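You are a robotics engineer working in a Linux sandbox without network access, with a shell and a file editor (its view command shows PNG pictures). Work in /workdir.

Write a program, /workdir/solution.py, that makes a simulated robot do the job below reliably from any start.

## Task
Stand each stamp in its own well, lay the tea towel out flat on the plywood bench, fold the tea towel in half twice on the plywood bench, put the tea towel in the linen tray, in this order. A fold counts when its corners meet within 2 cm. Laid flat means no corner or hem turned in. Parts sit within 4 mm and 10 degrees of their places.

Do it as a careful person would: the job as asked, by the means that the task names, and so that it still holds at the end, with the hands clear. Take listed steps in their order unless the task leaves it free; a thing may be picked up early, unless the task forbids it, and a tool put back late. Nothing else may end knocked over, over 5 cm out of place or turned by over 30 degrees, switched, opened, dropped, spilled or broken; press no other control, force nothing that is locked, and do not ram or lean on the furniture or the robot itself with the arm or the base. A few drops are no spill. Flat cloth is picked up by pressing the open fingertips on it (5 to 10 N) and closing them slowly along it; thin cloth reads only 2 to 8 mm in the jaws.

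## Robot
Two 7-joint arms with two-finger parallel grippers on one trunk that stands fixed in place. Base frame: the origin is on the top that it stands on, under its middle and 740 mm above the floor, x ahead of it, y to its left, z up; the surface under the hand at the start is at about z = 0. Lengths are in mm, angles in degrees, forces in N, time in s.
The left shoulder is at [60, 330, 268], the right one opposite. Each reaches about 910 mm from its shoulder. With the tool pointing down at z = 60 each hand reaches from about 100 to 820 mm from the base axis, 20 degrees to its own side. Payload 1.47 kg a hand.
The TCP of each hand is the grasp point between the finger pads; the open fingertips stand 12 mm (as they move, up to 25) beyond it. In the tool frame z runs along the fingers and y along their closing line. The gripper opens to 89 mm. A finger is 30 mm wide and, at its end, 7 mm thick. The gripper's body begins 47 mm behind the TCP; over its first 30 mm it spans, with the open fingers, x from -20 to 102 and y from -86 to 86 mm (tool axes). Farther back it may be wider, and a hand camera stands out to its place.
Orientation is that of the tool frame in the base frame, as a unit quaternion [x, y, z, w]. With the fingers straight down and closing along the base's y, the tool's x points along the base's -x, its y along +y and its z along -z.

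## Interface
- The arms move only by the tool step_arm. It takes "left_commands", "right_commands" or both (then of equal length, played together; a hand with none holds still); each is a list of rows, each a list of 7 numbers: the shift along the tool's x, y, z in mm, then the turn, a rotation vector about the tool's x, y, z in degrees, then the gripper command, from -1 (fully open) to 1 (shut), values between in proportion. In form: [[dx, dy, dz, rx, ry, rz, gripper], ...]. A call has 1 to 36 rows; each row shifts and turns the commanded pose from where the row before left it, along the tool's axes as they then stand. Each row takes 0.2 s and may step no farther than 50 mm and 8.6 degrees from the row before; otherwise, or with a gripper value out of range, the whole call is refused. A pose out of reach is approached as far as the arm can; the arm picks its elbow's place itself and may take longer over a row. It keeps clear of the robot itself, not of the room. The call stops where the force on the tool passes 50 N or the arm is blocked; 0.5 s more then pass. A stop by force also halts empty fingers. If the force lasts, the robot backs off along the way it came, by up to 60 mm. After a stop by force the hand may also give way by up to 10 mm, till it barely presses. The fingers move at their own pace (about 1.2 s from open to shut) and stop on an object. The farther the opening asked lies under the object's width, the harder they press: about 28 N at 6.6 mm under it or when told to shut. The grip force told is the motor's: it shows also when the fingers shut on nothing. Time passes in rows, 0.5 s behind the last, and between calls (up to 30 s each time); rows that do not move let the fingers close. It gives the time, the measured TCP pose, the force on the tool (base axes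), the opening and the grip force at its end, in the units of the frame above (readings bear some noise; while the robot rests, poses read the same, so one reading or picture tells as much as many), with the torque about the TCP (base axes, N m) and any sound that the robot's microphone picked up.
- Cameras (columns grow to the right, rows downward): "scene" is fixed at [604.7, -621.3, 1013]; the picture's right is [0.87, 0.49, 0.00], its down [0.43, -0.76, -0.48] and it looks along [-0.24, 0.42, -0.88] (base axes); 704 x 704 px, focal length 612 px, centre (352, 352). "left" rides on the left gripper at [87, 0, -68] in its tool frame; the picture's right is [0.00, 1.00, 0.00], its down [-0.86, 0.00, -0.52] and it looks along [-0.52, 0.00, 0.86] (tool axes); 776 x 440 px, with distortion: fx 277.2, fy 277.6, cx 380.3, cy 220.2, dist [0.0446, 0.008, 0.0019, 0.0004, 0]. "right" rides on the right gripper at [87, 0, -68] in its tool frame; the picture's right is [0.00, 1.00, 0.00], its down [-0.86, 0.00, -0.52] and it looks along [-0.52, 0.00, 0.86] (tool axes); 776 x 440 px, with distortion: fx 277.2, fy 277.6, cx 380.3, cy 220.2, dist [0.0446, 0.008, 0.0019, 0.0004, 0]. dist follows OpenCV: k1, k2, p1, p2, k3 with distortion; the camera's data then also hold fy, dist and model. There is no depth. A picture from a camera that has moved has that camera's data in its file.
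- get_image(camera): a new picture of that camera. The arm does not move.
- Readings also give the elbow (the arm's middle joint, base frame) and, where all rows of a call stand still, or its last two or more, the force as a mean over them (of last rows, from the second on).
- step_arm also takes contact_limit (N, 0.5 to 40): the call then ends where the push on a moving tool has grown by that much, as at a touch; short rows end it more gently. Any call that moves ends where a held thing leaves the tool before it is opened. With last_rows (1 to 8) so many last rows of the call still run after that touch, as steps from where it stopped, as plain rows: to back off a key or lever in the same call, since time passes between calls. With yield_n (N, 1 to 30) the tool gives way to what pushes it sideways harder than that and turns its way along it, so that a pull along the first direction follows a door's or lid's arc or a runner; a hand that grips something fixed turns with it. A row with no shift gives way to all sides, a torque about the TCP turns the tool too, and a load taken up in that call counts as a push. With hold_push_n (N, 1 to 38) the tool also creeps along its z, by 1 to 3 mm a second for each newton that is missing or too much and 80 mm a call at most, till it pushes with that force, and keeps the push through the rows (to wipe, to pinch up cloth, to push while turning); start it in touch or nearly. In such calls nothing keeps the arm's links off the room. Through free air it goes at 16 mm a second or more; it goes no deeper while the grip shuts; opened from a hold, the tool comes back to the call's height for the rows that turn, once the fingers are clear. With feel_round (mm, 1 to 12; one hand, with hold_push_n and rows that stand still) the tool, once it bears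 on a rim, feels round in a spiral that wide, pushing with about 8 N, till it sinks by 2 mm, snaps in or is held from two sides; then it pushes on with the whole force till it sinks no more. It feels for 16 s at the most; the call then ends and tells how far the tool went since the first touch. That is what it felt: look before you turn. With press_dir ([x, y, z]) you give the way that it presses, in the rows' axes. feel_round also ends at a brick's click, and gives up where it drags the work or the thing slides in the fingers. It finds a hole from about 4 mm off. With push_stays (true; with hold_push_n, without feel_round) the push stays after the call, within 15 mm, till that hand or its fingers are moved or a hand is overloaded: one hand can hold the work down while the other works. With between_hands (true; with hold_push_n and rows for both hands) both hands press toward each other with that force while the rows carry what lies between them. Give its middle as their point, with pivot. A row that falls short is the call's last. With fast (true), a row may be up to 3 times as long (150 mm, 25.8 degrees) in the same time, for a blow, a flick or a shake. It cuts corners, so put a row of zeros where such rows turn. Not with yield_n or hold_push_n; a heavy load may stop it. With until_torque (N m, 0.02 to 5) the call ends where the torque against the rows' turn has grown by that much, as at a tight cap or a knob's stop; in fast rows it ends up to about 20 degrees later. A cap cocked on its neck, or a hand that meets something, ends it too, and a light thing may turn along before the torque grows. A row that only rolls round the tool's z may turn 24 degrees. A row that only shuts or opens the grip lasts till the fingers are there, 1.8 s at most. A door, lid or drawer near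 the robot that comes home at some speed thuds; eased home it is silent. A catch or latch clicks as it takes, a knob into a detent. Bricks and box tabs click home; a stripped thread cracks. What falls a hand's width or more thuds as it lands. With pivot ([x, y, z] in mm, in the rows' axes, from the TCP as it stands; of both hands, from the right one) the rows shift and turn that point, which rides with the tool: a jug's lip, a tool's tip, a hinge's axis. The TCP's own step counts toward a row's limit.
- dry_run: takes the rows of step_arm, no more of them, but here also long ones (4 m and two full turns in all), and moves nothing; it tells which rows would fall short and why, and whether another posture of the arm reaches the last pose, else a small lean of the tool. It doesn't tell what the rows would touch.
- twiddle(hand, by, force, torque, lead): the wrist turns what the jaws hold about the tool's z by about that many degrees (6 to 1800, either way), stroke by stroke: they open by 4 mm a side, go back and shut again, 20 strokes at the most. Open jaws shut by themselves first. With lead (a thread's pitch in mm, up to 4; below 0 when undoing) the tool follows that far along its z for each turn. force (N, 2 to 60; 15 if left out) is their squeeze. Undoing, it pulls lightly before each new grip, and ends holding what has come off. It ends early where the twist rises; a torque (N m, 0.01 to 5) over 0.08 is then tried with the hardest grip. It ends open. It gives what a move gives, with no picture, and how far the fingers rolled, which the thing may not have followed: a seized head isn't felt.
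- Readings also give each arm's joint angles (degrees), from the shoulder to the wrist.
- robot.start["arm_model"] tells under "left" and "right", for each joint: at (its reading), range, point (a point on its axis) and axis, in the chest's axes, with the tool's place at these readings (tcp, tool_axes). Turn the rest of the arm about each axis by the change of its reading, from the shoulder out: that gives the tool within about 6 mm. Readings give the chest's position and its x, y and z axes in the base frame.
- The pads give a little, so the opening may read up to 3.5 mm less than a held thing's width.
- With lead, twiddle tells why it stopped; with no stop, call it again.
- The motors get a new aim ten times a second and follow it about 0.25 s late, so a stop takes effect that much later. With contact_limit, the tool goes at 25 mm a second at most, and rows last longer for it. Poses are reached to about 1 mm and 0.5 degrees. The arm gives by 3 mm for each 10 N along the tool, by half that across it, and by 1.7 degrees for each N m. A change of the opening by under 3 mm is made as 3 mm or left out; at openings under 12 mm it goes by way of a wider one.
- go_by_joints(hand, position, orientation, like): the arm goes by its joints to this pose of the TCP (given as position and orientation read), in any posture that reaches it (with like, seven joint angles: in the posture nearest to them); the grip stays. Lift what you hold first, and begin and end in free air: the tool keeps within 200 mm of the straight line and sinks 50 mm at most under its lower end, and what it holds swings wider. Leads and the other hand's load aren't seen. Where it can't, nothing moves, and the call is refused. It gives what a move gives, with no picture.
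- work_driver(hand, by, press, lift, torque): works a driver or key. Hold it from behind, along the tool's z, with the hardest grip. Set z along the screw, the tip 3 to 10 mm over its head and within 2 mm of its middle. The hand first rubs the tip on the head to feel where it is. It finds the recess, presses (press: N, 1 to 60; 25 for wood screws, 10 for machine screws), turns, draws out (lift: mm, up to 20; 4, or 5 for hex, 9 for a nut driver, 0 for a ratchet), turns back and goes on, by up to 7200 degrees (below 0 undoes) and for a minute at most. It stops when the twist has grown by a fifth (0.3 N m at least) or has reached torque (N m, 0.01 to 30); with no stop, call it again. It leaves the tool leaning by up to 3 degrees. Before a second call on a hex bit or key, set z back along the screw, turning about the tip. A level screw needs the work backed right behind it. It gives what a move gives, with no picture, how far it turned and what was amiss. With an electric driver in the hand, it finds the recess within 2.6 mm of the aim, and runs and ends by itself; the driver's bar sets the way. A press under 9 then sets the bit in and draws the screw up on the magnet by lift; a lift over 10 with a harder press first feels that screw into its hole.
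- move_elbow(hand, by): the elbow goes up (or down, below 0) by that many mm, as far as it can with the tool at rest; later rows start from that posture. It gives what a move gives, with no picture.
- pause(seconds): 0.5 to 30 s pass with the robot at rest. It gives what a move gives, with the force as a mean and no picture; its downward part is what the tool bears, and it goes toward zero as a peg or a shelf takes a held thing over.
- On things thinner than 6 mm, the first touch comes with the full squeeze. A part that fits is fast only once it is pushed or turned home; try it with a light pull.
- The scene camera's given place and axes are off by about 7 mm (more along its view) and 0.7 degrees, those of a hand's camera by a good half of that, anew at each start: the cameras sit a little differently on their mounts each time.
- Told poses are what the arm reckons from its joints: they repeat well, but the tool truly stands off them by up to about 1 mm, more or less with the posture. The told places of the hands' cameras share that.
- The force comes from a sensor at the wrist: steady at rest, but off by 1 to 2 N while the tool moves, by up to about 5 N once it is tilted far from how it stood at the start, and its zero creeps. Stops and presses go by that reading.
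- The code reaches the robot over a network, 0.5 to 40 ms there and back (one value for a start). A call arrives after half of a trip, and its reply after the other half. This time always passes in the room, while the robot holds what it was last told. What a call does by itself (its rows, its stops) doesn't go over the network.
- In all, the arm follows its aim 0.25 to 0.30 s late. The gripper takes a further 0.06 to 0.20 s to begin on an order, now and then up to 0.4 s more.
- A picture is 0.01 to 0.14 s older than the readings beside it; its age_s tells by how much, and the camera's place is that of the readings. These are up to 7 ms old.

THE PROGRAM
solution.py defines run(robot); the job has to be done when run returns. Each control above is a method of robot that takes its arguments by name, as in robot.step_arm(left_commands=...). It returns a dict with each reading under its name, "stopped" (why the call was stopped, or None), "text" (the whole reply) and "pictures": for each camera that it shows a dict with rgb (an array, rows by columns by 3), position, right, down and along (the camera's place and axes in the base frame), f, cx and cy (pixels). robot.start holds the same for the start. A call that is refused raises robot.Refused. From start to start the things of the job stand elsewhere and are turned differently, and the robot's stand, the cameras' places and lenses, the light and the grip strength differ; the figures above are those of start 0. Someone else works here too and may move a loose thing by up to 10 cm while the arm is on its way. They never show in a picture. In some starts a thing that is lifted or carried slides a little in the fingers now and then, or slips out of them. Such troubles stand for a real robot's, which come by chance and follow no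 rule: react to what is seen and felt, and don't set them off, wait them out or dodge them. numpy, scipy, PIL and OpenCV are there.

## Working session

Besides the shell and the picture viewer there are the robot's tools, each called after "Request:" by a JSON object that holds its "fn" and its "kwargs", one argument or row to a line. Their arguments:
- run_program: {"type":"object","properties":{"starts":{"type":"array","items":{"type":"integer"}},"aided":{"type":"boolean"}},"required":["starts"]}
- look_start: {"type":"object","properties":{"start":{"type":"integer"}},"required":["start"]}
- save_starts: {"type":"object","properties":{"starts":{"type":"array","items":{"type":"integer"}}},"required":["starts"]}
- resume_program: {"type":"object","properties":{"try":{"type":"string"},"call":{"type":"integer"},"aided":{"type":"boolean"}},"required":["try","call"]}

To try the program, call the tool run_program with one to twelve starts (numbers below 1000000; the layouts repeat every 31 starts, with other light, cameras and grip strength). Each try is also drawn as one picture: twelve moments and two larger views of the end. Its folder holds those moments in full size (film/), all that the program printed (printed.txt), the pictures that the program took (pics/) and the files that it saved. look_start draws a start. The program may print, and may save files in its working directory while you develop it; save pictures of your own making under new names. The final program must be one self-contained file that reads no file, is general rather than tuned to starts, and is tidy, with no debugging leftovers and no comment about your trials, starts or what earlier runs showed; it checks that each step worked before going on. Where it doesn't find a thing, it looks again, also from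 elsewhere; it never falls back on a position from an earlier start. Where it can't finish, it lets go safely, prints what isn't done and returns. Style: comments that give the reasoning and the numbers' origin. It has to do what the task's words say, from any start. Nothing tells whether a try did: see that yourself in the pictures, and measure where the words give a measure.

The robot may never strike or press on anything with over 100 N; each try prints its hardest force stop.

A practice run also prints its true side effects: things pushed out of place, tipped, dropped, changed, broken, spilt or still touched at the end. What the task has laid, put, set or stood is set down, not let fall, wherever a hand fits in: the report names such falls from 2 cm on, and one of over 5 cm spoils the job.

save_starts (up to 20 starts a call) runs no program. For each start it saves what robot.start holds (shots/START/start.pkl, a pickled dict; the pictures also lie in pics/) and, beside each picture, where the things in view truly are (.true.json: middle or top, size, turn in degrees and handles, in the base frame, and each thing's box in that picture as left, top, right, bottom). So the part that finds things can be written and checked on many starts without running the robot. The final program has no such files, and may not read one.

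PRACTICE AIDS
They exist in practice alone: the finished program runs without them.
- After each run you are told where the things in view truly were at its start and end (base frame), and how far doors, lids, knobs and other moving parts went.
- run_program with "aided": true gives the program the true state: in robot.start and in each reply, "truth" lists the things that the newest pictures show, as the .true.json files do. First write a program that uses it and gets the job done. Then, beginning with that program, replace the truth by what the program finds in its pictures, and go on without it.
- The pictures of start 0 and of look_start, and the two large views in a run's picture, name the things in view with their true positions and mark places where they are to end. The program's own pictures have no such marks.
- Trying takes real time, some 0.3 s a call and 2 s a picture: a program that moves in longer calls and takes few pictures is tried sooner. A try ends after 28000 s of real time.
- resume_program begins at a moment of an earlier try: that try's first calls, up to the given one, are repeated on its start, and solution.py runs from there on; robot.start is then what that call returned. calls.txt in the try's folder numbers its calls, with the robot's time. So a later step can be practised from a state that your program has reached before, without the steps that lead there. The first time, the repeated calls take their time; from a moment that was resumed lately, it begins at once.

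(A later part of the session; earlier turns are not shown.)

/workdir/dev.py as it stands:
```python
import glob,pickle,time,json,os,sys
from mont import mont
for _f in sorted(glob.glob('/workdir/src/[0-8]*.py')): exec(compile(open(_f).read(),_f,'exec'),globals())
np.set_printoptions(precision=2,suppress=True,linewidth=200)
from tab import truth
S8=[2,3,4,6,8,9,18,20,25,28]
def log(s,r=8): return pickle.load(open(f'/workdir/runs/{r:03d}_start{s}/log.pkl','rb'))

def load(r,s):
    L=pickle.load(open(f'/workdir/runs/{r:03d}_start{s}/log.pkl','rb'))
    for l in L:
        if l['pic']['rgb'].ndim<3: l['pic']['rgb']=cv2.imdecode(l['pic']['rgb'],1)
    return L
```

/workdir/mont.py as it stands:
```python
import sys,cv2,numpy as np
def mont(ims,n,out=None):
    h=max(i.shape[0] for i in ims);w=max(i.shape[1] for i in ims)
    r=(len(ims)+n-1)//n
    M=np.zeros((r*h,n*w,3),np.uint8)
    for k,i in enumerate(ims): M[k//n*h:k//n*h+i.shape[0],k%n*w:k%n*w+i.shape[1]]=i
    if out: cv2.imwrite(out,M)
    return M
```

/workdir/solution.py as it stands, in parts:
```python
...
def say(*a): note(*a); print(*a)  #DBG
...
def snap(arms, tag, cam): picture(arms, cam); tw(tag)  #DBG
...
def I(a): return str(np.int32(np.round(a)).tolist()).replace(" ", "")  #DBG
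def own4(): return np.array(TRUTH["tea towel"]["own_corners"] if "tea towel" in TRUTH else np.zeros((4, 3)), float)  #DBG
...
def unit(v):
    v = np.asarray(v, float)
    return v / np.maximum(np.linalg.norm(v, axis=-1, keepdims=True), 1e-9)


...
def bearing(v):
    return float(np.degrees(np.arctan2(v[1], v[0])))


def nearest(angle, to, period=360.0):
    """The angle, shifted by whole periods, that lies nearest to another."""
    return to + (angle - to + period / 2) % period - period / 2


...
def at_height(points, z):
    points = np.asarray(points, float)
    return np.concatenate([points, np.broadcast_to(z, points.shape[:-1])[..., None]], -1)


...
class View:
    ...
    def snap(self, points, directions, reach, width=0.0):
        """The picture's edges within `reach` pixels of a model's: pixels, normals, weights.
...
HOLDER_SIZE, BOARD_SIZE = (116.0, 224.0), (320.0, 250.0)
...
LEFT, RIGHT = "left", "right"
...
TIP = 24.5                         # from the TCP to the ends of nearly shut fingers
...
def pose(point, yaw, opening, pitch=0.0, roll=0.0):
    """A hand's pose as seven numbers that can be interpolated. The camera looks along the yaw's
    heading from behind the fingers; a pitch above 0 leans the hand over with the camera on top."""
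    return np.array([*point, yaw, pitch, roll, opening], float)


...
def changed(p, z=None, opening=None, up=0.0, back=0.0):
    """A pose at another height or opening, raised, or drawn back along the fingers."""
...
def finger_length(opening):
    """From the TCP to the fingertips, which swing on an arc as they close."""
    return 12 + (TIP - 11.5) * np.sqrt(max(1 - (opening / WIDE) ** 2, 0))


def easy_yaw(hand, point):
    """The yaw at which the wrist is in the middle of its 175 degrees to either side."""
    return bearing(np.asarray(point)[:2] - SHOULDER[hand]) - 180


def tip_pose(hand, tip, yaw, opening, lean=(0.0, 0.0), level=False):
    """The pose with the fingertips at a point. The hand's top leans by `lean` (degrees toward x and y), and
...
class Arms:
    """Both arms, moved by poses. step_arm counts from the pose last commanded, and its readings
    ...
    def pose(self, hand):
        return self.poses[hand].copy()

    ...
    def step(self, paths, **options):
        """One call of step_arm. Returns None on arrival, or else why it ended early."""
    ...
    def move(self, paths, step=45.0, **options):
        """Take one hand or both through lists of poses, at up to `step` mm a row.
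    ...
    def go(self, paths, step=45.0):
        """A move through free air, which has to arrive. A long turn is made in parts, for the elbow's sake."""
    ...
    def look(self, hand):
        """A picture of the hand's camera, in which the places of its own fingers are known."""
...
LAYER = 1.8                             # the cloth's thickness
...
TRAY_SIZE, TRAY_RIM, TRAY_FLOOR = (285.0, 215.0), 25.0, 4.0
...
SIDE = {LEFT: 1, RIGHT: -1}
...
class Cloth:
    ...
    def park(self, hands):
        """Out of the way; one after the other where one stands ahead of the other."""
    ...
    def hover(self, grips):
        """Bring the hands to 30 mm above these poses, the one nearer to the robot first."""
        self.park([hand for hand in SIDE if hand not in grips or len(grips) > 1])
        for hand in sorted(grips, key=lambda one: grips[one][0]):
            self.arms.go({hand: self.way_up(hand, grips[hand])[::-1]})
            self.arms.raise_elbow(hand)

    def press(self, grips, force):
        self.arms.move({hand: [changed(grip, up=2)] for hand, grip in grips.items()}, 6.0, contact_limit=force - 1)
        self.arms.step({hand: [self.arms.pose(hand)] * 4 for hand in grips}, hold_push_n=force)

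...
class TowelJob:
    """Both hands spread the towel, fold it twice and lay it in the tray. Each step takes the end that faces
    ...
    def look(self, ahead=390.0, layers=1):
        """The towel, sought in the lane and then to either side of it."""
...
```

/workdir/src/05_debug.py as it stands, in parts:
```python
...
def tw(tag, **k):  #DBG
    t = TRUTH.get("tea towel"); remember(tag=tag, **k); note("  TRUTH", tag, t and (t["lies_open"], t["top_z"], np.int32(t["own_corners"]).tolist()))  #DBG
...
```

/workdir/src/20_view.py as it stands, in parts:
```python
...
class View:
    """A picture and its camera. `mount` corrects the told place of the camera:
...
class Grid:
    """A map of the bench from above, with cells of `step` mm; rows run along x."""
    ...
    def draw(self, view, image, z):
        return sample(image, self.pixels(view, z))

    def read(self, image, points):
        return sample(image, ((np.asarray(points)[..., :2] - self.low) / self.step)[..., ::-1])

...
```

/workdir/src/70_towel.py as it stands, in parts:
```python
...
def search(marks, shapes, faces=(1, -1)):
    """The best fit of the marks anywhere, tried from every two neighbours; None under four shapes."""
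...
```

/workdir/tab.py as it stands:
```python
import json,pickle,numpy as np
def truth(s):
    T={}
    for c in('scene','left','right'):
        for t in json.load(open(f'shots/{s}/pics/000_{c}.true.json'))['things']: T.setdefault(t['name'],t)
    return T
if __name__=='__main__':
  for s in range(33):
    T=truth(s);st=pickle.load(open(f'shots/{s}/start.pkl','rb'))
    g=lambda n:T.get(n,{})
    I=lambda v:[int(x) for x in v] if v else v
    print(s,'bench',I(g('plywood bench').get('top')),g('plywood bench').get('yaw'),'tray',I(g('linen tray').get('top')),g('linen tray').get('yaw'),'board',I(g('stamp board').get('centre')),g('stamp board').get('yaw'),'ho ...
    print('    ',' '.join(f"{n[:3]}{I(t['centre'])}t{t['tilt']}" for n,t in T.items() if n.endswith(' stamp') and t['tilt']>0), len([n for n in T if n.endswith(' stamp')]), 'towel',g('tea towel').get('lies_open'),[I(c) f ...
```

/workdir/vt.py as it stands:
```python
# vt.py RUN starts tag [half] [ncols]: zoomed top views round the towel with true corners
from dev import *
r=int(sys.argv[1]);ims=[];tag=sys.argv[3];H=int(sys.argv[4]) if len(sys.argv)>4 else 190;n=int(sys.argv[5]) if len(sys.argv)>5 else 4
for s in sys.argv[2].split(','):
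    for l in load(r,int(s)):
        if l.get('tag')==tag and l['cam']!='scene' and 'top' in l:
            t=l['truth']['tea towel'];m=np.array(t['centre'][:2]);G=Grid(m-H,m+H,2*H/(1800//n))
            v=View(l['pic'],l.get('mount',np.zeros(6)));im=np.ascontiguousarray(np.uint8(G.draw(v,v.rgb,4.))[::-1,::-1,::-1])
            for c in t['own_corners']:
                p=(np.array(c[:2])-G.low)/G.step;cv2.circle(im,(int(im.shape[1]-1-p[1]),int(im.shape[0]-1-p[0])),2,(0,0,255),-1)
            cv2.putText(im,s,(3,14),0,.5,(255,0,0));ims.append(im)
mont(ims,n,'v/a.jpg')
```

```bash
cd /workdir && for s in 0 3 12; do echo "== $s"; grep -v "^     t \|pic \|elbow\|EXP hold\|TRUTH check\|TRUTH apex\|unwound\|EXP hover\|TRUTH hover" runs/029_start$s/notes.txt | awk '/EXP F1 left/{p=1} p{print; n++} n>28{exit}' | cut -c1-170; done
```

```text
== 0
EXP F1 left [3,-3,2] right [28,11,19]
  TRUTH F1 (0.52, 22.0, [[589, -190, 20], [559, -195, 1], [612, 111, 1], [614, 107, 3]])
  TRUTH F1 (0.52, 22.0, [[589, -190, 20], [559, -195, 1], [612, 111, 1], [614, 107, 3]])
  TRUTH F1 (0.51, 21.0, [[552, 46, 21], [559, 14, 1], [257, 55, 1], [260, 56, 2]])
EXP F1seen [330,232] upper-outline [[29,14],[-6,-1]] lengths [211,214] [221,220]
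  TRUTH out (0.44, 16.0, [[623, -4, -55], [606, -40, -62], [369, -13, 1], [371, -12, 2]])
EXP out 11 13 [[4,-3],[0,-3]] true [[22,-12],[30,172]]
  TRUTH held (0.45, 17.0, [[607, -13, -13], [610, -35, -63], [369, -13, 1], [371, -11, 3]])
EXP jaws l 2.9 [[-23,-13,5],[-20,-41,51]]
EXP jaws r 0.0 []
TROUBLE 1 the fingers didn't get hold of the tea towel
  TRUTH trouble (0.45, 17.0, [[607, -13, -13], [610, -35, -63], [369, -13, 1], [371, -11, 3]])
  TRUTH F1 (0.43, 17.0, [[623, -4, -56], [608, -36, -65], [369, -13, 1], [371, -11, 3]])
  TRUTH F1 (0.52, 16.0, [[550, 19, 10], [559, -17, 1], [251, 5, 1], [253, 6, 3]])
EXP F1seen [333,231] upper-outline [[-2,1],[-4,-1]] lengths [229,217] [221,220]
  TRUTH out (0.48, 17.0, [[626, 19, -14], [616, -16, -31], [335, -25, 1], [337, -23, 2]])
EXP out 10 13 [[2,1],[0,1]] true [[-7,8],[1,191]]
  TRUTH held (0.5, 26.0, [[644, 2, 11], [613, -45, -45], [342, -23, 1], [344, -21, 3]])
EXP jaws l 2.0 [[14,0,-18],[-17,-19,52]]
EXP jaws r 3.6 []
EXP apex 6 [[-254,-20],[-263,-238]] true [[3,-3],[196,51]] side 9
EXP lay [15,15] 1 side 9 over False (0, 0) low 2 [[17,-1],[-20,4]]
EXP apex 6 [[-233,-24],[-280,-238]] true [[2,-4],[187,20]] side 9
EXP lay [15,15] 0 side 9 over False (0, 0) low 2 [[26,-9],[-19,7]]
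EXP apex 6 [[-202,-39],[-299,-235]] true [[1,-4],[197,-30]] side 9
EXP lay [5,5] 0 side 9 over False (0, 0) low 2 [[29,-22],[-13,5]]
EXP apex 6 [[-174,-66],[-314,-234]] true [[0,-3],[140,165]] side 9
EXP lay [11,19] 0 side 9 over False (0, 0) low 2 [[13,-17],[-10,4]]
  TRUTH laid (0.26, 52.0, [[408, -83, 34], [408, -296, 25], [447, -95, 1], [450, -95, 3]])
== 3
EXP F1 left [-3,-6,3] right [21,0,4]
  TRUTH F1 (0.52, 16.0, [[604, -299, 5], [583, -297, 1], [606, 11, 1], [603, 5, 4]])
  TRUTH F1 (0.52, 16.0, [[562, -53, 1], [561, -81, 1], [256, -44, 1], [261, -48, 3]])
EXP F1seen [332,227] upper-outline [[0,1],[-1,-4]] lengths [231,214] [219,221]
  TRUTH out (0.49, 16.0, [[619, -81, -28], [619, -107, -27], [332, -89, 1], [338, -91, 3]])
EXP out 11 13 [[1,0],[0,1]] true [[-3,9],[-2,201]]
  TRUTH held (0.5, 20.0, [[622, -97, 12], [626, -114, -30], [333, -90, 1], [339, -93, 3]])
EXP jaws l 2.9 [[-11,0,-21],[-7,-25,17]]
EXP jaws r 3.5 []
EXP apex 6 [[-258,-86],[-281,-305]] true [[-2,-4],[27,212]] side 2
EXP lay [14,14] 0.5 side 2 over False (0, 0) low 3 [[10,1],[-12,7]]
  TRUTH laid (0.28, 37.0, [[365, -89, 36], [498, -286, 1], [354, -90, 1], [360, -94, 3]])
EXP laid [240, 7, 33, 243, 36, 236]
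  TRUTH folded (0.29, 32.0, [[348, -81, 6], [500, -287, 1], [354, -90, 1], [359, -94, 3]])
EXP F2 D [5,3,-2] A [12,12,3] B [-161,-177,-2] MAX 256
  TRUTH F2 (0.29, 32.0, [[348, -81, 6], [500, -287, 1], [354, -90, 1], [359, -94, 3]])
TROUBLE 2 the tea towel doesn't lie folded
  TRUTH trouble (0.29, 32.0, [[348, -81, 6], [500, -287, 1], [354, -90, 1], [359, -94, 3]])
EXP tray (array([ 364., -493.]), -9) 0.95 [-5.  3.]
  TRUTH S (0.29, 32.0, [[348, -81, 6], [500, -287, 1], [354, -90, 1], [359, -94, 3]])
flat? inf 4 False 0.29 [-258,-106,-252,-247]
  TRUTH S (0.27, 39.0, [[443, -130, 32], [475, -283, 12], [360, -92, 1], [363, -96, 3]])
flat? inf None False 0.27 [-163,-131,-246,-243]
  TRUTH S (0.2, 51.0, [[305, -205, 29], [419, -314, 19], [374, -109, 1], [371, -114, 3]])
flat? inf None False 0.2 [-301,-187,-232,-235]
  TRUTH S (0.25, 37.0, [[309, -87, 22], [349, -259, 26], [389, -91, 1], [384, -94, 2]])
flat? inf None False 0.25 [-297,-257,-217,-222]
  TRUTH S (0.29, 40.0, [[347, 6, 1], [321, -156, 23], [405, -86, 1], [401, -87, 2]])
flat? inf 4 False 0.29 [-259,-285,-201,-205]
== 12
EXP F1 left [-14,2,2] right [23,4,4]
  TRUTH F1 (0.52, 16.0, [[541, -270, 5], [518, -271, 1], [561, 35, 1], [547, 39, 3]])
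  TRUTH F1 (0.52, 16.0, [[511, -21, 4], [512, -47, 1], [209, -4, 1], [204, -17, 2]])
EXP F1seen [335,226] upper-outline [[1,0],[-9,-8]] lengths [229,208] [219,219]
  TRUTH out (0.5, 16.0, [[579, -44, -20], [568, -71, -30], [287, -50, 1], [283, -64, 2]])
EXP out 11 14 [[2,0],[0,0]] true [[-4,11],[0,203]]
  TRUTH held (0.5, 21.0, [[589, -51, 21], [569, -80, -38], [289, -51, 1], [286, -63, 2]])
EXP jaws l 1.9 [[5,1,-35],[-15,-31,23]]
EXP jaws r 3.2 []
EXP apex 6 [[-259,-50],[-274,-268]] true [[0,-1],[10,205]] side -1
EXP lay [14,14] 0.5 side -1 over False (1, '[2,37]') low 2 [[-5,3],[-2,3]]
  TRUTH laid (0.27, 47.0, [[306, -51, 47], [458, -236, 1], [298, -50, 1], [294, -61, 3]])
EXP laid [243, 11, 46, 245, 46, 239]
  TRUTH folded (0.28, 30.0, [[284, -44, 4], [463, -234, 1], [298, -50, 1], [294, -60, 3]])
EXP F2 D [-3,10,-2] A [11,15,1] B [-180,-162,-2] MAX 261
  TRUTH F2 (0.28, 30.0, [[284, -44, 4], [463, -234, 1], [298, -50, 1], [294, -60, 3]])
TROUBLE 2 the tea towel doesn't lie folded
  TRUTH trouble (0.28, 30.0, [[284, -44, 4], [463, -234, 1], [298, -50, 1], [294, -60, 3]])
EXP tray (array([ 296., -489.]), 27) 0.98 [-4.  1.]
  TRUTH S (0.28, 30.0, [[284, -44, 4], [463, -234, 1], [298, -50, 1], [294, -60, 3]])
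flat? inf 5 False 0.28 [-272,-94,-258,-262]
  TRUTH S (0.31, 40.0, [[326, -100, 1], [483, -262, 1], [361, -102, 1], [356, -112, 3]])
  TRUTH S (0.31, 40.0, [[326, -100, 1], [483, -262, 1], [361, -102, 1], [356, -112, 3]])
flat? inf 6 False 0.31 [-230,-74,-196,-200]
TROUBLE 0 stopped in row 3 (right hand): the held thing left the tool; the commanded pose is now the measured one
  TRUTH trouble (0.31, 43.0, [[324, -103, 1], [488, -262, 1], [360, -102, 1], [355, -112, 3]])
EXP tray (array([ 295., -490.]), 27) 0.95 [-5.  0.]
  TRUTH S (0.31, 43.0, [[324, -103, 1], [488, -262, 1], [360, -102, 1], [355, -112, 3]])
flat? inf 4 False 0.31 [-232,-68,-196,-202]
```

```bash
cd /workdir && for s in 1 2 7 20 27; do echo "== $s"; grep -v "^     t \|pic \|elbow\|EXP hold\|TRUTH check\|TRUTH apex\|unwound\|EXP hover\|TRUTH hover\|EXP lay\|TRUTH tray" runs/029_start$s/notes.txt | awk '/EXP F1 left/{p=1} p{print; n++}' | grep "jaws\|EXP out\|laid\|EXP F\|EXP T \|wall" | cut -c1-140; done; grep -h "EXP apex" runs/029_start{1,2,7,20}/notes.txt | cut -c1-100
```

```text
== 1
EXP F1 left [4,-5,0] right [-16,-4,1]
EXP F1seen [327,218] upper-outline [[4,-13],[2,20]] lengths [208,229] [219,221]
EXP out 8 12 [[-2,1],[0,1]] true [[2,3],[0,210]]
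EXP jaws l 2.6 [[3,0,-25],[9,1,-17]]
EXP jaws r 2.6 []
  TRUTH laid (0.26, 40.0, [[324, 76, 5], [333, 56, 1], [346, 71, 40], [346, 65, 33]])
EXP laid [22, 9, 37, 43, 41, 35]
EXP F2 D [0,-24,-1] A [3,-17,3] B [-1,-9,5] MAX 23
EXP F2seen [221,169] [24, 10, 17, 16, 10, 8]
EXP wall 4.0 17.280612561845544
EXP out 3 4 [[-1,2],[0,1]] true [[-2,3],[-11,149]]
EXP jaws l 3.6 [[7,1,-32],[-15,-10,-25],[2,3,-29],[-11,2,-35]]
EXP jaws r 6.3 []
  TRUTH laid (0.26, 42.0, [[519, -255, 42], [515, -351, 5], [518, -261, 38], [503, -262, 42]])
EXP laid [102, 15, 17, 95, 7, 97]
EXP T D [-54,-100,0] A [-18,2,6] B [-9,-6,5] MAX 113
== 2
EXP F1 left [21,-1,0] right [-7,3,1]
EXP F1seen [331,223] upper-outline [[-1,-6],[0,3]] lengths [212,228] [217,220]
EXP out 11 13 [[0,1],[0,0]] true [[-1,-1],[-5,213]]
EXP jaws l 2.7 [[4,1,-27],[2,3,-23]]
EXP jaws r 2.3 []
  TRUTH laid (0.26, 39.0, [[312, 29, 1], [312, 4, 1], [328, 14, 39], [333, 13, 33]])
EXP laid [25, 7, 41, 42, 43, 39]
EXP F2 D [0,-25,0] A [-8,-15,3] B [-8,-10,3] MAX 25
EXP F2seen [222,160] [25, 5, 16, 18, 13, 13]
EXP wall 4.2 85.29399222801021
EXP out 4 4 [[4,-4],[-2,-7]] true [[-5,8],[-7,151]]
EXP jaws l 4.6 [[10,3,-38],[-17,-3,-38],[8,5,-23],[-4,4,-31]]
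EXP jaws r 12.5 []
  TRUTH laid (0.24, 45.0, [[527, -265, 45], [497, -259, 39], [525, -276, 35], [513, -268, 40]])
EXP laid [31, 15, 15, 33, 15, 18]
EXP T D [-17,-3,1] A [-12,-9,3] B [-4,-19,3] MAX 20
== 7
EXP F1 left [-13,2,11] right [21,5,0]
EXP F1seen [335,225] upper-outline [[-2,5],[-10,-8]] lengths [234,209] [219,221]
EXP out 10 13 [[-1,1],[-1,0]] true [[-1,8],[2,205]]
EXP jaws l 2.9 [[0,0,-43],[-5,1,11]]
EXP jaws r 2.9 []
  TRUTH laid (0.26, 38.0, [[423, -86, 38], [401, -126, 19], [393, -96, 1], [390, -106, 6]])
EXP laid [49, 11, 50, 35, 48, 26]
EXP F2 D [-4,11,-3] A [-1,23,-1] B [-12,-19,12] MAX 45
EXP F2seen [225,160] [45, 12, 23, 34, 12, 24]
EXP wall 4.0 84.24788958841327
EXP out 4 4 [[1,3],[3,2]] true [[16,-3],[2,144]]
EXP jaws l 3.3 [[19,-9,23],[2,3,-13],[-19,-63,23],[-4,0,-6]]
EXP jaws r 3.3 []
  TRUTH laid (0.23, 41.0, [[600, -351, 19], [576, -325, 26], [491, -443, 5], [573, -327, 20]])
EXP laid [36, 142, 36, 146, 143, 7]
EXP T D [-91,-124,-9] A [30,-23,-6] B [7,-3,11] MAX 157
EXP wall 4.0 -84.1852878277844
== 20
EXP F1 left [13,2,4] right [-24,5,0]
EXP F1seen [331,217] upper-outline [[1,-9],[4,14]] lengths [211,232] [221,222]
EXP out 12 13 [[-2,2],[1,1]] true [[1,-1],[-7,205]]
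EXP jaws l 2.4 [[4,1,-23],[4,3,-16]]
EXP jaws r 3.6 []
  TRUTH laid (0.26, 37.0, [[356, -13, 5], [359, -34, 1], [367, -25, 37], [372, -27, 29]])
EXP laid [21, 9, 32, 37, 35, 31]
EXP F2 D [-3,-21,-3] A [-1,-17,4] B [0,-7,4] MAX 21
EXP F2seen [221,171] [21, 10, 18, 15, 8, 9]
EXP wall 4.1 136.81069586140944
EXP out 4 4 [[2,0],[0,-1]] true [[-1,-3],[1,156]]
EXP jaws l 12.5 [[-18,-2,-27],[-15,-25,-11],[7,7,-27],[-3,8,-31]]
EXP jaws r 12.0 []
  TRUTH laid (0.25, 41.0, [[508, -274, 35], [477, -362, 5], [539, -288, 40], [525, -277, 41]])
EXP laid [98, 17, 18, 102, 34, 104]
EXP T D [-35,-113,-12] A [4,-12,15] B [21,-19,4] MAX 118
== 27
EXP F1 left [21,-7,5] right [-16,0,9]
EXP F1seen [332,229] upper-outline [[4,-10],[-4,1]] lengths [211,233] [219,221]
EXP out 12 13 [[-1,-1],[-1,1]] true [[2,5],[0,208]]
EXP jaws l 2.8 [[6,-1,-29],[6,0,-18]]
EXP jaws r 2.8 []
  TRUTH laid (0.25, 39.0, [[360, 61, 1], [359, 31, 1], [372, 40, 39], [373, 34, 30]])
EXP laid [30, 10, 41, 41, 45, 32]
EXP F2 D [6,-32,0] A [5,-23,3] B [0,-13,3] MAX 32
EXP F2seen [226,162] [31, 11, 23, 19, 13, 8]
EXP wall 4.0 88.97587909598514
EXP out 3 3 [[-2,3],[0,3]] true [[-1,1],[-3,143]]
EXP jaws l 4.0 [[11,-3,-24],[-14,-22,-24],[5,-1,-17],[-8,-3,-30]]
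EXP jaws r 10.0 []
  TRUTH laid (0.26, 43.0, [[584, -324, 37], [553, -364, 5], [577, -326, 31], [566, -310, 36]])
EXP laid [59, 20, 22, 51, 9, 63]
EXP T D [-25,-66,0] A [-20,4,4] B [-8,-16,2] MAX 70
EXP apex 10 [[-24,133],[-6,-176]] true [[0,-2],[-1,-1]] side 22
EXP apex 10 [[-23,133],[-7,-177]] true [[0,-2],[1,0]] side 22
EXP apex 10 [[-32,133],[3,-175]] true [[0,-2],[-1,-1]] side 22
EXP apex 10 [[-42,132],[11,-174]] true [[0,-2],[0,-1]] side 22
EXP apex 10 [[-51,130],[21,-171]] true [[1,-1],[0,-2]] side 22
EXP apex 10 [[-52,130],[22,-171]] true [[0,-1],[0,-1]] side 22
EXP apex 10 [[-52,130],[22,-171]] true [[1,-1],[0,-1]] side 22
EXP apex 10 [[-52,130],[22,-172]] true [[1,-1],[-1,0]] side 22
EXP apex 6 [[-273,84],[-291,-133]] true [[2,-2],[16,202]] side 6
EXP apex 6 [[-286,85],[-276,-134]] true [[2,-2],[-11,203]] side 6
EXP apex 6 [[-297,84],[-263,-133]] true [[2,-2],[-31,200]] side 6
EXP apex 6 [[-306,82],[-250,-130]] true [[2,-2],[-51,196]] side 6
EXP apex 6 [[-314,79],[-239,-126]] true [[2,-2],[-69,189]] side 6
EXP apex 5 [[-323,76],[-224,-121]] true [[2,-2],[-92,181]] side 6
EXP apex 10 [[-14,63],[-11,-246]] true [[-1,-1],[1,0]] side 17
EXP apex 10 [[-19,62],[-4,-247]] true [[-1,0],[1,2]] side 17
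EXP apex 10 [[-24,63],[1,-246]] true [[-1,-1],[0,1]] side 17
EXP apex 10 [[-26,62],[3,-246]] true [[-1,0],[0,1]] side 17
EXP apex 6 [[-269,24],[-289,-195]] true [[-2,6],[13,201]] side 5
EXP apex 6 [[-279,24],[-278,-196]] true [[-2,6],[-6,201]] side 5
EXP apex 10 [[-8,2],[-23,-305]] true [[-3,-3],[-2,-2]] side -26
EXP apex 10 [[-3,1],[-29,-306]] true [[-3,-2],[-2,-1]] side -26
EXP apex 10 [[1,1],[-30,-306]] true [[-3,-2],[-2,-1]] side -26
EXP apex 10 [[1,1],[-32,-306]] true [[-3,-2],[-2,-1]] side -26
EXP apex 6 [[-264,-92],[-259,-313]] true [[4,-4],[-4,206]] side -7
EXP apex 6 [[-264,-92],[-260,-312]] true [[3,-4],[-3,205]] side -7
EXP apex 6 [[-263,-92],[-261,-312]] true [[4,-4],[-1,204]] side -7
EXP apex 6 [[-263,-92],[-261,-312]] true [[4,-4],[0,204]] side -7
EXP apex 10 [[-26,35],[-11,-274]] true [[-1,-3],[-2,1]] side 24
EXP apex 10 [[-29,35],[-7,-274]] true [[-2,-3],[-2,1]] side 24
EXP apex 10 [[-30,35],[-6,-275]] true [[-1,-3],[-2,2]] side 24
EXP apex 10 [[-30,35],[-6,-274]] true [[-2,-2],[-2,1]] side 24
EXP apex 6 [[-276,-13],[-289,-231]] true [[0,-4],[15,200]] side 5
EXP apex 6 [[-288,-14],[-275,-232]] true [[0,-4],[-10,200]] side 5
```

```bash
cd /workdir && python3 - <<'E'
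import re
s=open('src/80_job.py').read()
print([l for l in s.split('\n') if 'tw("S"' in l])
E
python3 vt.py 29 1,2,3,7,12,20 F1 210 4; python3 -c "
import cv2;i=cv2.imread('/workdir/v/a.jpg');print(i.shape)"
```

```text
['            tw("S" if layers == 1 else "F%d" % (layers // 2), mount=self.arms.mount[LEFT], top=0)  #DBG']
(1800, 1800, 3)
```

View /workdir/v/a.jpg

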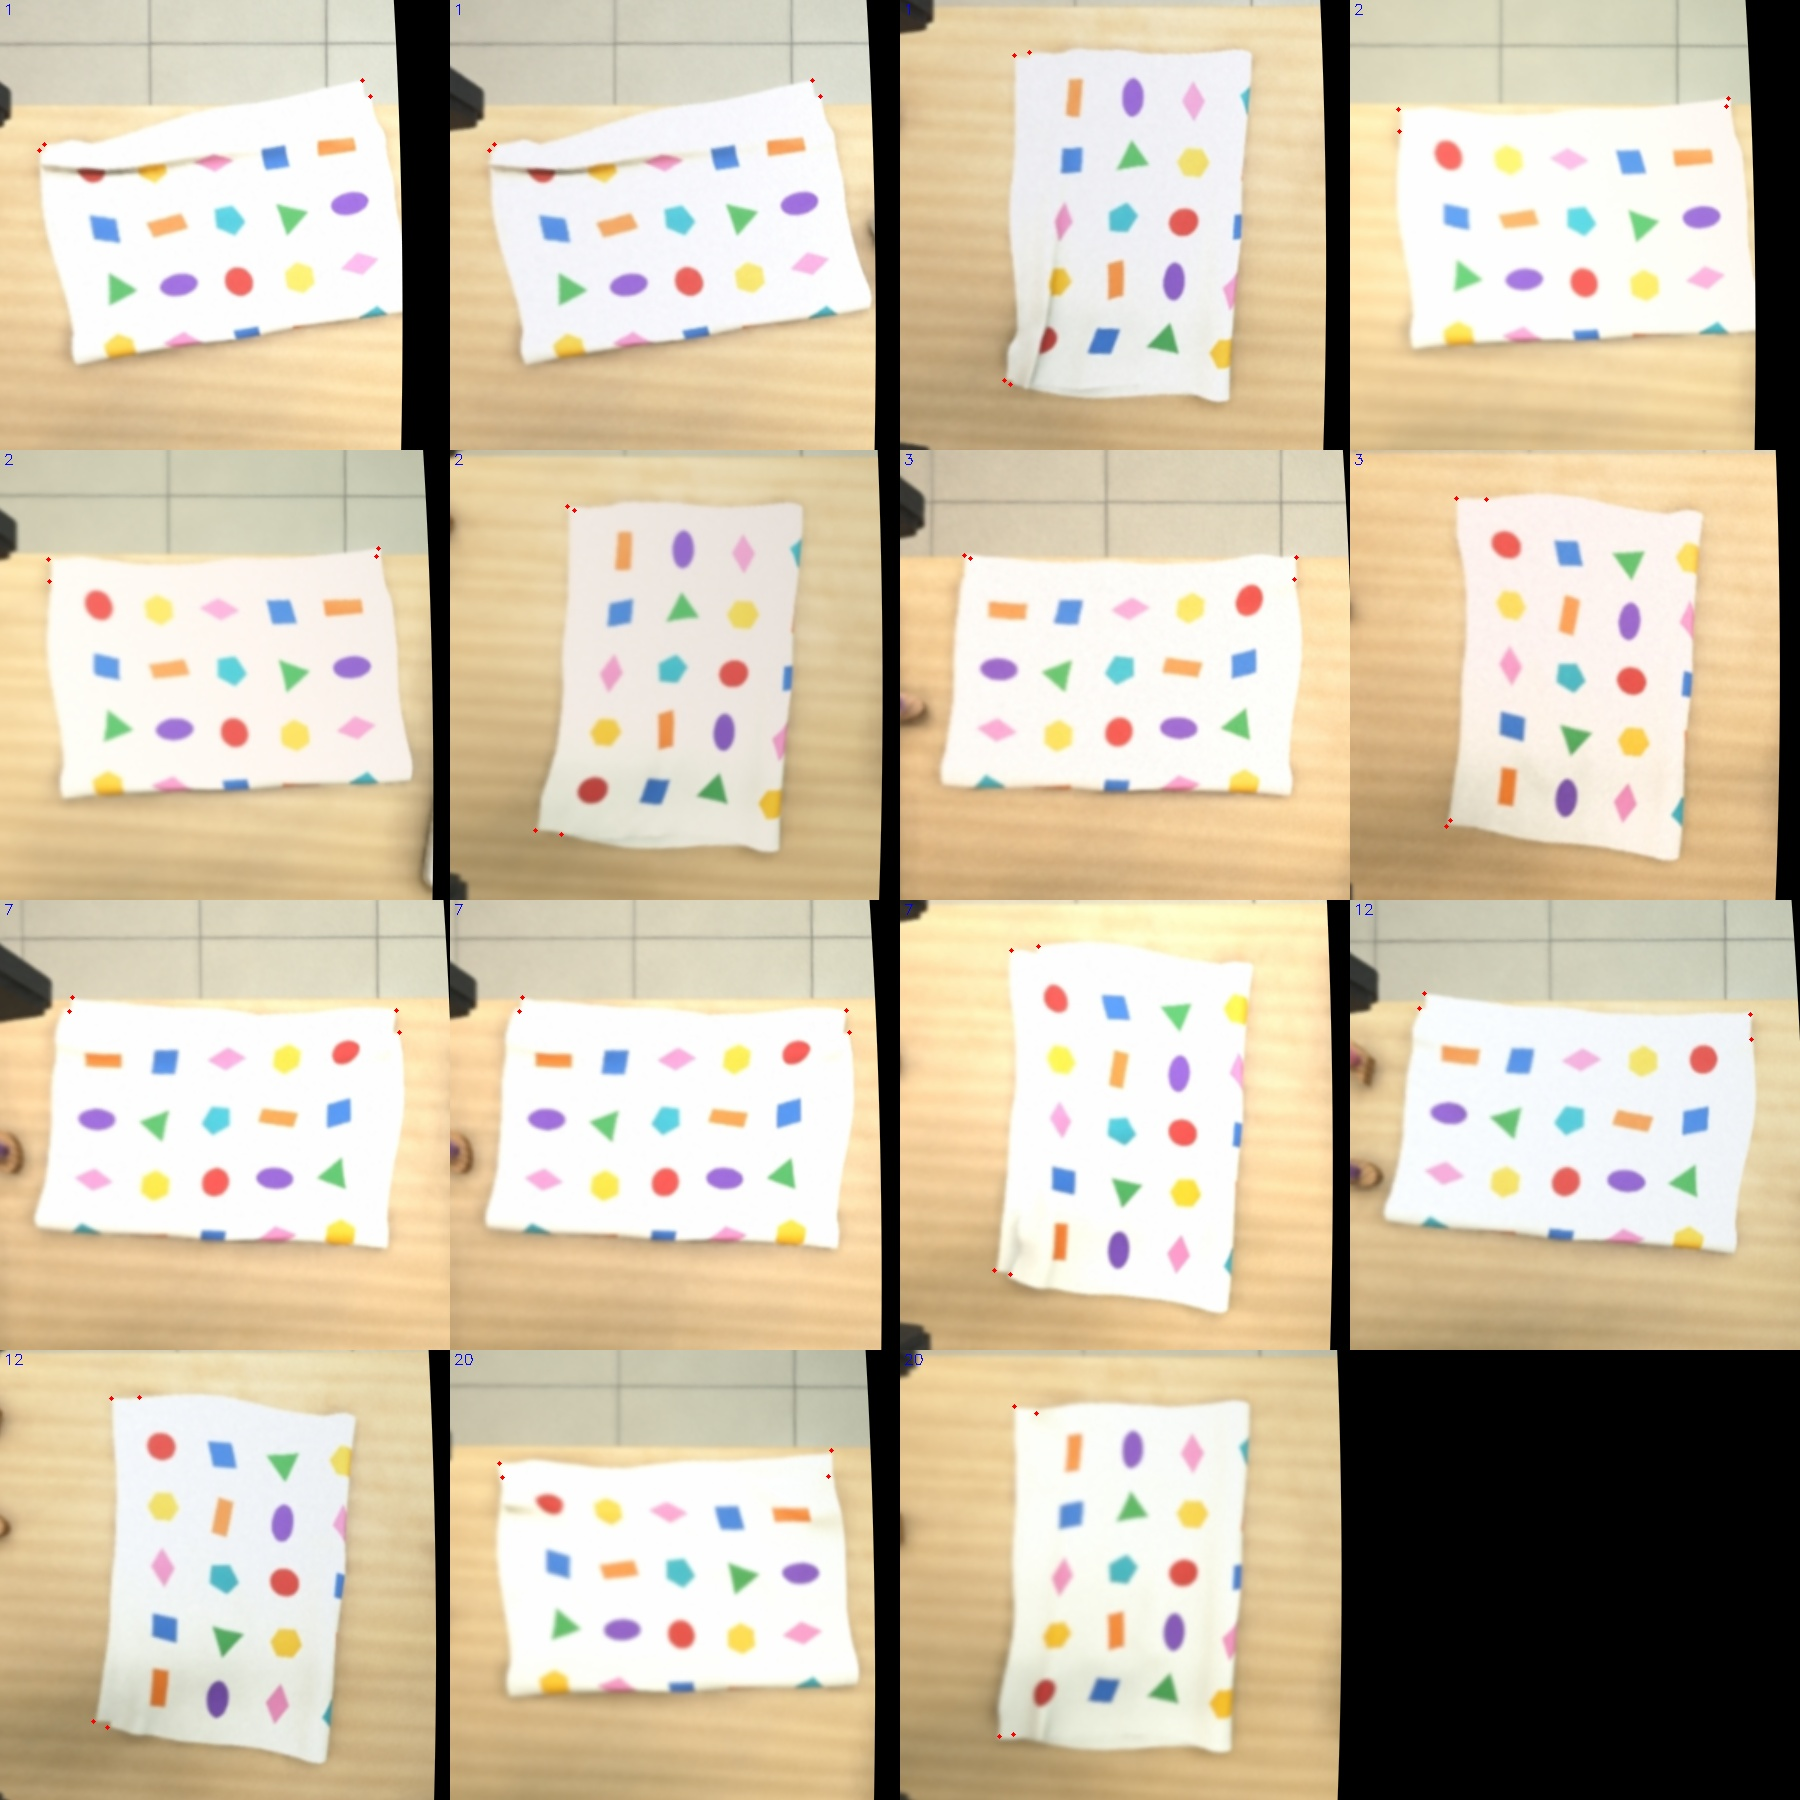

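```bash
cd /workdir && cat > k3.py <<'E'
import glob,re,numpy as np,collections
R=collections.defaultdict(list)
for f in sorted(glob.glob('runs/0[12]*_start*/notes.txt')):
    run,s=re.search(r'(\d+)_start(\d+)',f).groups();out=[];last=None
    for m in re.finditer(r'TRUTH (\S+) \(([\d.]+), ([\d.]+), (\[\[.*\]\])\)',open(f).read()):
        c=np.array(eval(m[4]),float)
        if float(m[2])>=.98 and np.abs(c[:,2]-2).max()<5 and (last is None or np.abs(c-last).max()>8):
            last=c;d=lambda i,j:np.linalg.norm(c[i]-c[j]);out.append('%d(%d,%d,%d,%d)'%((d(0,2)-d(1,3))*535/616,d(0,1),d(2,3),d(0,3),d(1,2)))
    if out: R[int(s)].append(run+':'+' '.join(out[:4]))
for s in sorted(R)[:14]: print(s,' | '.join(R[s][-6:]))
E
python3 k3.py | cut -c1-420
```

```text
0 027:19(437,440,312,312) | 028:23(438,439,304,310) | 029:21(439,437,308,305)
1 027:19(438,441,312,308) | 029:20(438,438,311,310) 21(440,438,311,309)
2 029:22(438,436,307,307)
3 029:25(437,439,309,305)
5 028:22(436,435,311,304)
12 029:22(439,437,305,309)
18 027:19(436,437,309,305) | 028:23(437,435,308,306)
22 027:24(440,438,307,309) | 028:27(440,438,308,306)
26 027:20(435,437,302,310) | 028:24(440,434,307,305)
27 029:22(440,438,304,307)
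30 016:18(436,427,309,305) | 027:22(438,434,305,309) | 028:20(441,438,307,306)
31 027:18(441,441,312,308)
32 028:22(439,440,313,308)
36 026:106(430,356,274,311) | 027:18(437,439,309,309) | 028:24(435,433,306,308)
```

```bash
cd /workdir && for s in 2 3 20; do grep -B6 "flat? [0-9]\.[0-9] " runs/029_start$s/notes.txt | head -8 | cut -c1-200; grep -h "^mount\|EXP tray" runs/029_start$s/notes.txt | head -4; done; sed -n '1,3p;100,112p' runs/029_start2/calls.txt; cat dev.py
```

```text
     t 237.4 #101 l[195.5, 49.1, 56.1, -180.0, 0.2, 0.0] w50.2 F[0.3, -0.2, 0.2] E[15, 306, 561] r[240.1, -182.0, 56.4, -180.3, -4.0, -0.2] w50.5 F[0.2, 0.1, 0.2] E[-30, -338, 550] 
     elbow left -50 [15.0, 306.1, 561.0] [15.0, 306.1, 561.0] [-1.3  1.3 -1.4  0.  -0.1  0.1  0. ] 238.2
     t 242.2 #103 l[399.8, 220.4, 299.6, -240.0, -0.0, 0.0] w88.9 F[0.4, -0.3, -0.2] E[-9, 341, 556] r[380.1, -430.0, 379.8, -200.0, 0.0, 0.0] w88.9 F[0.3, -0.1, -0.1] E[-26, -325, 553] 
     t 244.3 #104 l[389.7, -30.0, 389.6, -270.0, 16.0, 0.0] w88.9 F[0.3, 0.6, 0.7] E[67, 311, 565] 
     pic 16 left
  TRUTH S (1.0, 8.0, [[587, 86, 1], [149, 88, 1], [133, -219, 1], [569, -221, 1]])
flat? 4.1 35 False 1.0 [-18,-456,-472,-36]
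mount [ 2.6 -1.5 -1.7 -0.4 -0.   0.1] [335.9 304.   -0. ] 0.361409577631258
EXP tray (array([ 420., -326.]), -9) 0.91 [0. 0.]
EXP tray (array([ 419., -411.]), -9) 0.89 [0. 0.]
EXP tray (array([ 418., -412.]), -9) 0.87 [-1. -1.]
     t 208.4 #85 l[195.1, -43.1, 24.4, -180.3, 0.5, 0.5] w50.6 F[1.0, -0.4, 4.2] E[141, 250, 542] r[256.2, -275.6, 26.2, -179.6, -10.9, -0.1] w49.9 F[0.6, -0.3, 4.2] E[17, -307, 562] 
     t 209.9 #86 l[194.7, -42.9, 55.8, -180.3, 0.4, 0.5] w49.9 F[-0.2, -0.3, 0.0] E[111, 267, 554] r[256.0, -275.8, 57.8, -179.6, -10.9, -0.1] w49.9 F[-0.5, 0.0, 0.5] E[-28, -307, 551] 
     t 213.9 #87 l[399.7, 220.2, 299.6, -240.0, -0.1, 0.1] w88.3 F[0.0, -0.6, -0.1] E[-11, 332, 557] r[379.9, -430.1, 379.8, -200.0, 0.0, 0.0] w88.3 F[-0.4, 0.3, 1.1] E[-18, -300, 553] 
     t 216.3 #88 l[390.0, -115.2, 389.4, -270.0, 15.9, 0.1] w88.3 F[-0.3, -0.1, 0.2] E[122, 274, 554] 
     pic 15 left
  TRUTH S (0.99, 5.0, [[583, -335, 1], [147, -304, 1], [148, 1, 3], [587, -26, 2]])
flat? 7.0 35 False 0.99 [-23,-459,-458,-19]
mount [ 4.7 -2.5  6.4 -0.1  0.2  0.2] [336.9 205.2   0. ] 0.35789574441907523
EXP tray (array([ 366., -458.]), -9) 0.96 [-4.  4.]
EXP tray (array([ 365., -495.]), -9) 0.96 [-4.  1.]
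EXP tray (array([ 364., -493.]), -9) 0.95 [-5.  3.]
     t 254.9 #109 l[300.6, 6.6, 55.3, -179.9, -0.1, 0.1] w50.0 F[0.0, -0.1, -0.4] E[120, 272, 553] r[243.3, -224.9, 58.5, -179.5, -9.7, 0.0] w50.0 F[-0.1, 0.2, -0.2] E[-41, -307, 546] 
     elbow right 63 [-41.9, -307.2, 546.9] [-28.1, -333.2, 552.0] [-0.4 -0.1 -1.   0.  -0.2 -0.1  0. ] 255.9
     t 259.7 #111 l[400.2, 220.3, 299.4, -240.1, 0.0, 0.1] w88.8 F[0.0, 0.0, -0.4] E[-2, 360, 558] r[380.3, -430.2, 379.6, -200.0, -0.1, 0.0] w88.8 F[0.1, -0.1, 0.2] E[-22, -322, 554] 
     t 261.9 #112 l[390.0, -65.9, 389.5, -270.0, 16.0, -0.0] w88.8 F[-0.2, 0.1, -0.2] E[88, 299, 563] 
     pic 18 left
  TRUTH S (0.99, 14.0, [[630, 60, 11], [198, 37, 4], [194, -267, 1], [632, -247, 1]])
flat? 4.2 35 False 0.99 [-24,-456,-460,-22]
mount [-2.4 -2.  -2.3  0.1  0.3  0.1] [384.8 255.   -0.1] 0.4446501864851189
EXP tray (array([ 420., -323.]), -15) 0.84 [2. 0.]
EXP tray (array([ 422., -459.]), -15) 0.96 [2. 0.]
EXP tray (array([ 424., -460.]), -15) 0.97 [ 4. -1.]
1 2.8 s step_arm
2 5.5 s step_arm
3 8.3 s step_arm
100 235.8 s step_arm
101 237.4 s step_arm
102 238.2 s move_elbow
103 242.2 s step_arm
104 244.3 s step_arm
105 244.3 s get_image
106 248.3 s step_arm
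107 251.6 s step_arm
108 254.8 s step_arm
109 254.8 s get_image
110 256.9 s step_arm
111 258.3 s step_arm
112 261.0 s step_arm
import glob,pickle,time,json,os,sys
from mont import mont
for _f in sorted(glob.glob('/workdir/src/[0-8]*.py')): exec(compile(open(_f).read(),_f,'exec'),globals())
np.set_printoptions(precision=2,suppress=True,linewidth=200)
from tab import truth
S8=[2,3,4,6,8,9,18,20,25,28]
def log(s,r=8): return pickle.load(open(f'/workdir/runs/{r:03d}_start{s}/log.pkl','rb'))

def load(r,s):
    L=pickle.load(open(f'/workdir/runs/{r:03d}_start{s}/log.pkl','rb'))
    for l in L:
        if l['pic']['rgb'].ndim<3: l['pic']['rgb']=cv2.imdecode(l['pic']['rgb'],1)
    return L
```

```bash
cd /workdir && cat > x2/res.py <<'E'

KNOWN={2:([2.6,-1.5,-1.7,-0.4,0,0.1],(406,305),([418,-412],-9),-85,-15),3:([4.7,-2.5,6.4,-0.1,0.2,0.2],(406,205),([364,-493],-9),-35,-115),20:([-2.4,-2,-2.3,0.1,0.3,0.1],(456,255),([424,-460],-15),-137,-65)}
def resumed(robot,s):
    arms=Arms(robot);m,b,t,shift,lane=KNOWN[s];arms.mount[LEFT]=np.array(m,float);b=np.array(b,float)
    T=TowelJob(arms,[(b,0.0,BOARD_SIZE),(b-[70,0],0.0,HOLDER_SIZE)]);T.tray=(np.array(t[0],float),t[1],TRAY_SIZE);T.tray_shift=shift;T.lane=lane;T.front=b[0]+199;T.clear_lane=lambda:None
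    return T
def shape(T,tag):
    snap(T.arms,tag,"scene");c=own4();d=lambda i,j:np.linalg.norm(c[i]-c[j]);say("EXP",tag,"s %.1f"%((d(0,2)-d(1,3))*535/616),I([d(0,1),d(2,3),d(0,3),d(1,2)]),I(c),T.arms.now["time"]);return c[:,:2]
E
cat > x2/r1.py <<'E'
def job(robot):
    T=resumed(robot,2);A,C=T.arms,T.cloth;c=shape(T,"flat")
    i,j=min(((0,2),(1,3)),key=lambda p:np.linalg.norm(c[p[0]]-c[p[1]]));i,j=(i,j) if c[i,1]>c[j,1] else (j,i);first=True
    for force,by in ((6,8),(10,12),(13,20),(13,20)):
        u=unit(c[i]-c[j]);pts={LEFT:c[i]-48*u,RIGHT:c[j]+48*u}
        P=lambda h,d:tip_pose(h,at_height(pts[h]+SIDE[h]*d*u,LAYER+finger_length(30)-TIP-2),nearest(bearing(u),easy_yaw(h,pts[h]),180),30,level=True)
        g={h:P(h,0) for h in SIDE}
        if first: C.hover(g)
        else: A.go({h:[changed(g[h],up=30)] for h in SIDE})
        first=False;C.press(g,force);dz={h:A.pose(h)[2]-g[h][2] for h in SIDE}
        for part in (0.5,1):
            A.step({h:[changed(P(h,by*(part-.5+.5*min(k/4,1))),up=dz[h]) for k in range(1,8)] for h in SIDE},hold_push_n=force);say("EXP pull",force,by*part,[A.force(h) for h in SIDE],A.now["stopped"])
        shape(T,"pulled");A.move({h:[changed(A.pose(h),up=32)] for h in SIDE},10.0);c=shape(T,"after")
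    C.park(SIDE);T.look();shape(T,"end")
E
cat > br.sh <<'E'
#!/bin/sh
cd /workdir; (cat src/*.py x2/res.py x2/$1.py; echo "VAR=${2:-0}") > solution.py; python3 -m py_compile solution.py
E
chmod +x br.sh; ./br.sh r1
```

```text
(no output)
```

Request:
{"fn": "resume_program", "kwargs": {
  "try": "029_start2",
  "call": 104,
  "aided": true
}}

```text
start 2: the program ran to its end; ended at 304 s after 44 calls; force stops 0; side effects: linen tray was pushed out of place; picture: runs/030_start2/film.png
truly, at the start (base frame, mm): round stamp middle [452.0, 418.0, 35.0], turned 136.0 degrees; square stamp middle [492.0, 161.0, 26.0], turned 165.0 degrees; triangle stamp middle [551.0, 374.0, 35.0], turned 43.0 degrees; hexagon stamp middle [541.0, 145.0, 26.0], turned -82.0 degrees; oblong stamp middle [519.0, 451.0, 30.0], turned -179.0 degrees; oval stamp middle [517.0, 235.0, 35.0], turned -99.0 degrees; diamond stamp middle [531.0, 275.0, 35.0], turned 90.0 degrees; pentagon stamp middle [434.0, 342.0, 35.0], turned -168.0 degrees; tea towel middle [335.0, -72.0, 12.0], its own corners [[482.0, -33.0, 2.0], [425.0, 42.0, 38.0], [177.0, -36.0, 1.0], [229.0, -141.0, 1.0]], 40% lying open; linen tray top [420.0, -326.0, 4.0], turned 81.0 degrees; stamp holder middle [336.0, 305.0, 18.0], turned 90.0 degrees; stamp board middle [406.0, 305.0, 5.0], turned 90.0 degrees; linen tray middle [420.0, -326.0, 13.0], turned 81.0 degrees
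truly, at the end (base frame, mm): round stamp middle [452.0, 418.0, 35.0], turned 136.0 degrees; square stamp middle [492.0, 161.0, 26.0], turned 165.0 degrees; triangle stamp middle [551.0, 374.0, 35.0], turned 43.0 degrees; hexagon stamp middle [541.0, 145.0, 26.0], turned -82.0 degrees; oblong stamp middle [519.0, 451.0, 30.0], turned -179.0 degrees; oval stamp middle [517.0, 235.0, 35.0], turned -99.0 degrees; diamond stamp middle [531.0, 275.0, 35.0], turned 90.0 degrees; pentagon stamp middle [434.0, 342.0, 35.0], turned -168.0 degrees; tea towel middle [386.0, -88.0, 1.0], its own corners [[595.0, 54.0, 1.0], [186.0, 87.0, 2.0], [171.0, -217.0, 1.0], [599.0, -252.0, 1.0]], 91% lying open; plywood bench top [186.0, -40.0, 0.0], turned 90.0 degrees; linen tray top [419.0, -411.0, 4.0], turned 81.0 degrees; linen tray middle [419.0, -411.0, 13.0], turned 81.0 degrees
EXP flat s 22.2 [438,436,308,307] [[587,86,1],[149,88,1],[133,-219,1],[569,-221,1]] 244.3
EXP pull 6 4.0 [array([2.5, 0.2, 7.9]), array([-0.9,  1.2,  5.5])] None
EXP pull 6 8 [array([ 1.9, -1. ,  5.3]), array([-2.2,  0.5,  7. ])] None
EXP pulled s 3.6 [439,440,314,313] [[581,88,1],[142,93,2],[135,-220,1],[575,-226,1]] 261.1
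EXP after s 8.6 [436,440,313,310] [[582,87,1],[146,91,1],[134,-219,1],[574,-226,1]] 262.7
EXP pull 10 6.0 [array([ 1.8, -1.6, 10. ]), array([-1.6,  0.9,  9.1])] None
EXP pull 10 12 [array([ 1.7, -1.2, 12.4]), array([-2.7,  2.3,  9.6])] None
EXP pulled s -25.1 [435,438,314,313] [[573,84,1],[138,95,2],[146,-218,1],[584,-230,1]] 270.9
EXP after s -14.4 [420,433,311,306] [[575,78,1],[155,89,1],[149,-217,1],[582,-233,1]] 272.5
EXP pull 13 10.0 [array([ 3.9, -1.4, 13.6]), array([-3.6,  1.6, 13.2])] None
EXP pull 13 20 [array([ 4.7, -3. , 15.3]), array([-4.4,  3.3, 13. ])] None
EXP pulled s -60.1 [432,436,313,312] [[572,72,1],[141,96,2],[164,-215,1],[599,-240,1]] 280.7
EXP after s -29.1 [407,428,307,304] [[573,70,1],[166,90,2],[161,-214,1],[588,-237,1]] 283.4
EXP pull 13 10.0 [array([ 1.7, -1.3, 15. ]), array([-2.7,  1.4, 12.1])] None
EXP pull 13 20 [array([ 4.8, -4. , 12.1]), array([-4.5,  3.7, 13.3])] None
EXP pulled s -64.7 [431,435,314,313] [[581,66,1],[151,100,2],[170,-212,1],[604,-247,1]] 291.3
EXP after s -27.0 [410,429,306,304] [[595,54,1],[186,87,2],[171,-217,1],[599,-252,1]] 294.1
EXP end s -27.0 [410,429,306,304] [[595,54,1],[186,87,2],[171,-217,1],[599,-252,1]] 303.4
```

```bash
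cd /workdir && cat > k4.py <<'E'
from dev import *
r,s=int(sys.argv[1]),int(sys.argv[2]);ims=[]
for l in load(r,s):
    if l.get('tag') in sys.argv[3].split(',') and 'tea towel' in l['truth']:
        t=l['truth']['tea towel'];m=np.array(t['centre'][:2]);G=Grid(m-280,m+280,560/450)
        v=View(l['pic'],l.get('mount',np.zeros(6)));im=np.ascontiguousarray(np.uint8(G.draw(v,v.rgb,2.))[::-1,::-1,::-1]);cv2.putText(im,l['tag'],(3,14),0,.5,(255,0,0));ims.append(im)
mont(ims,4,'v/a.jpg')
E
python3 k4.py 30 2 flat,pulled,after,S
```

```text
(no output)
```

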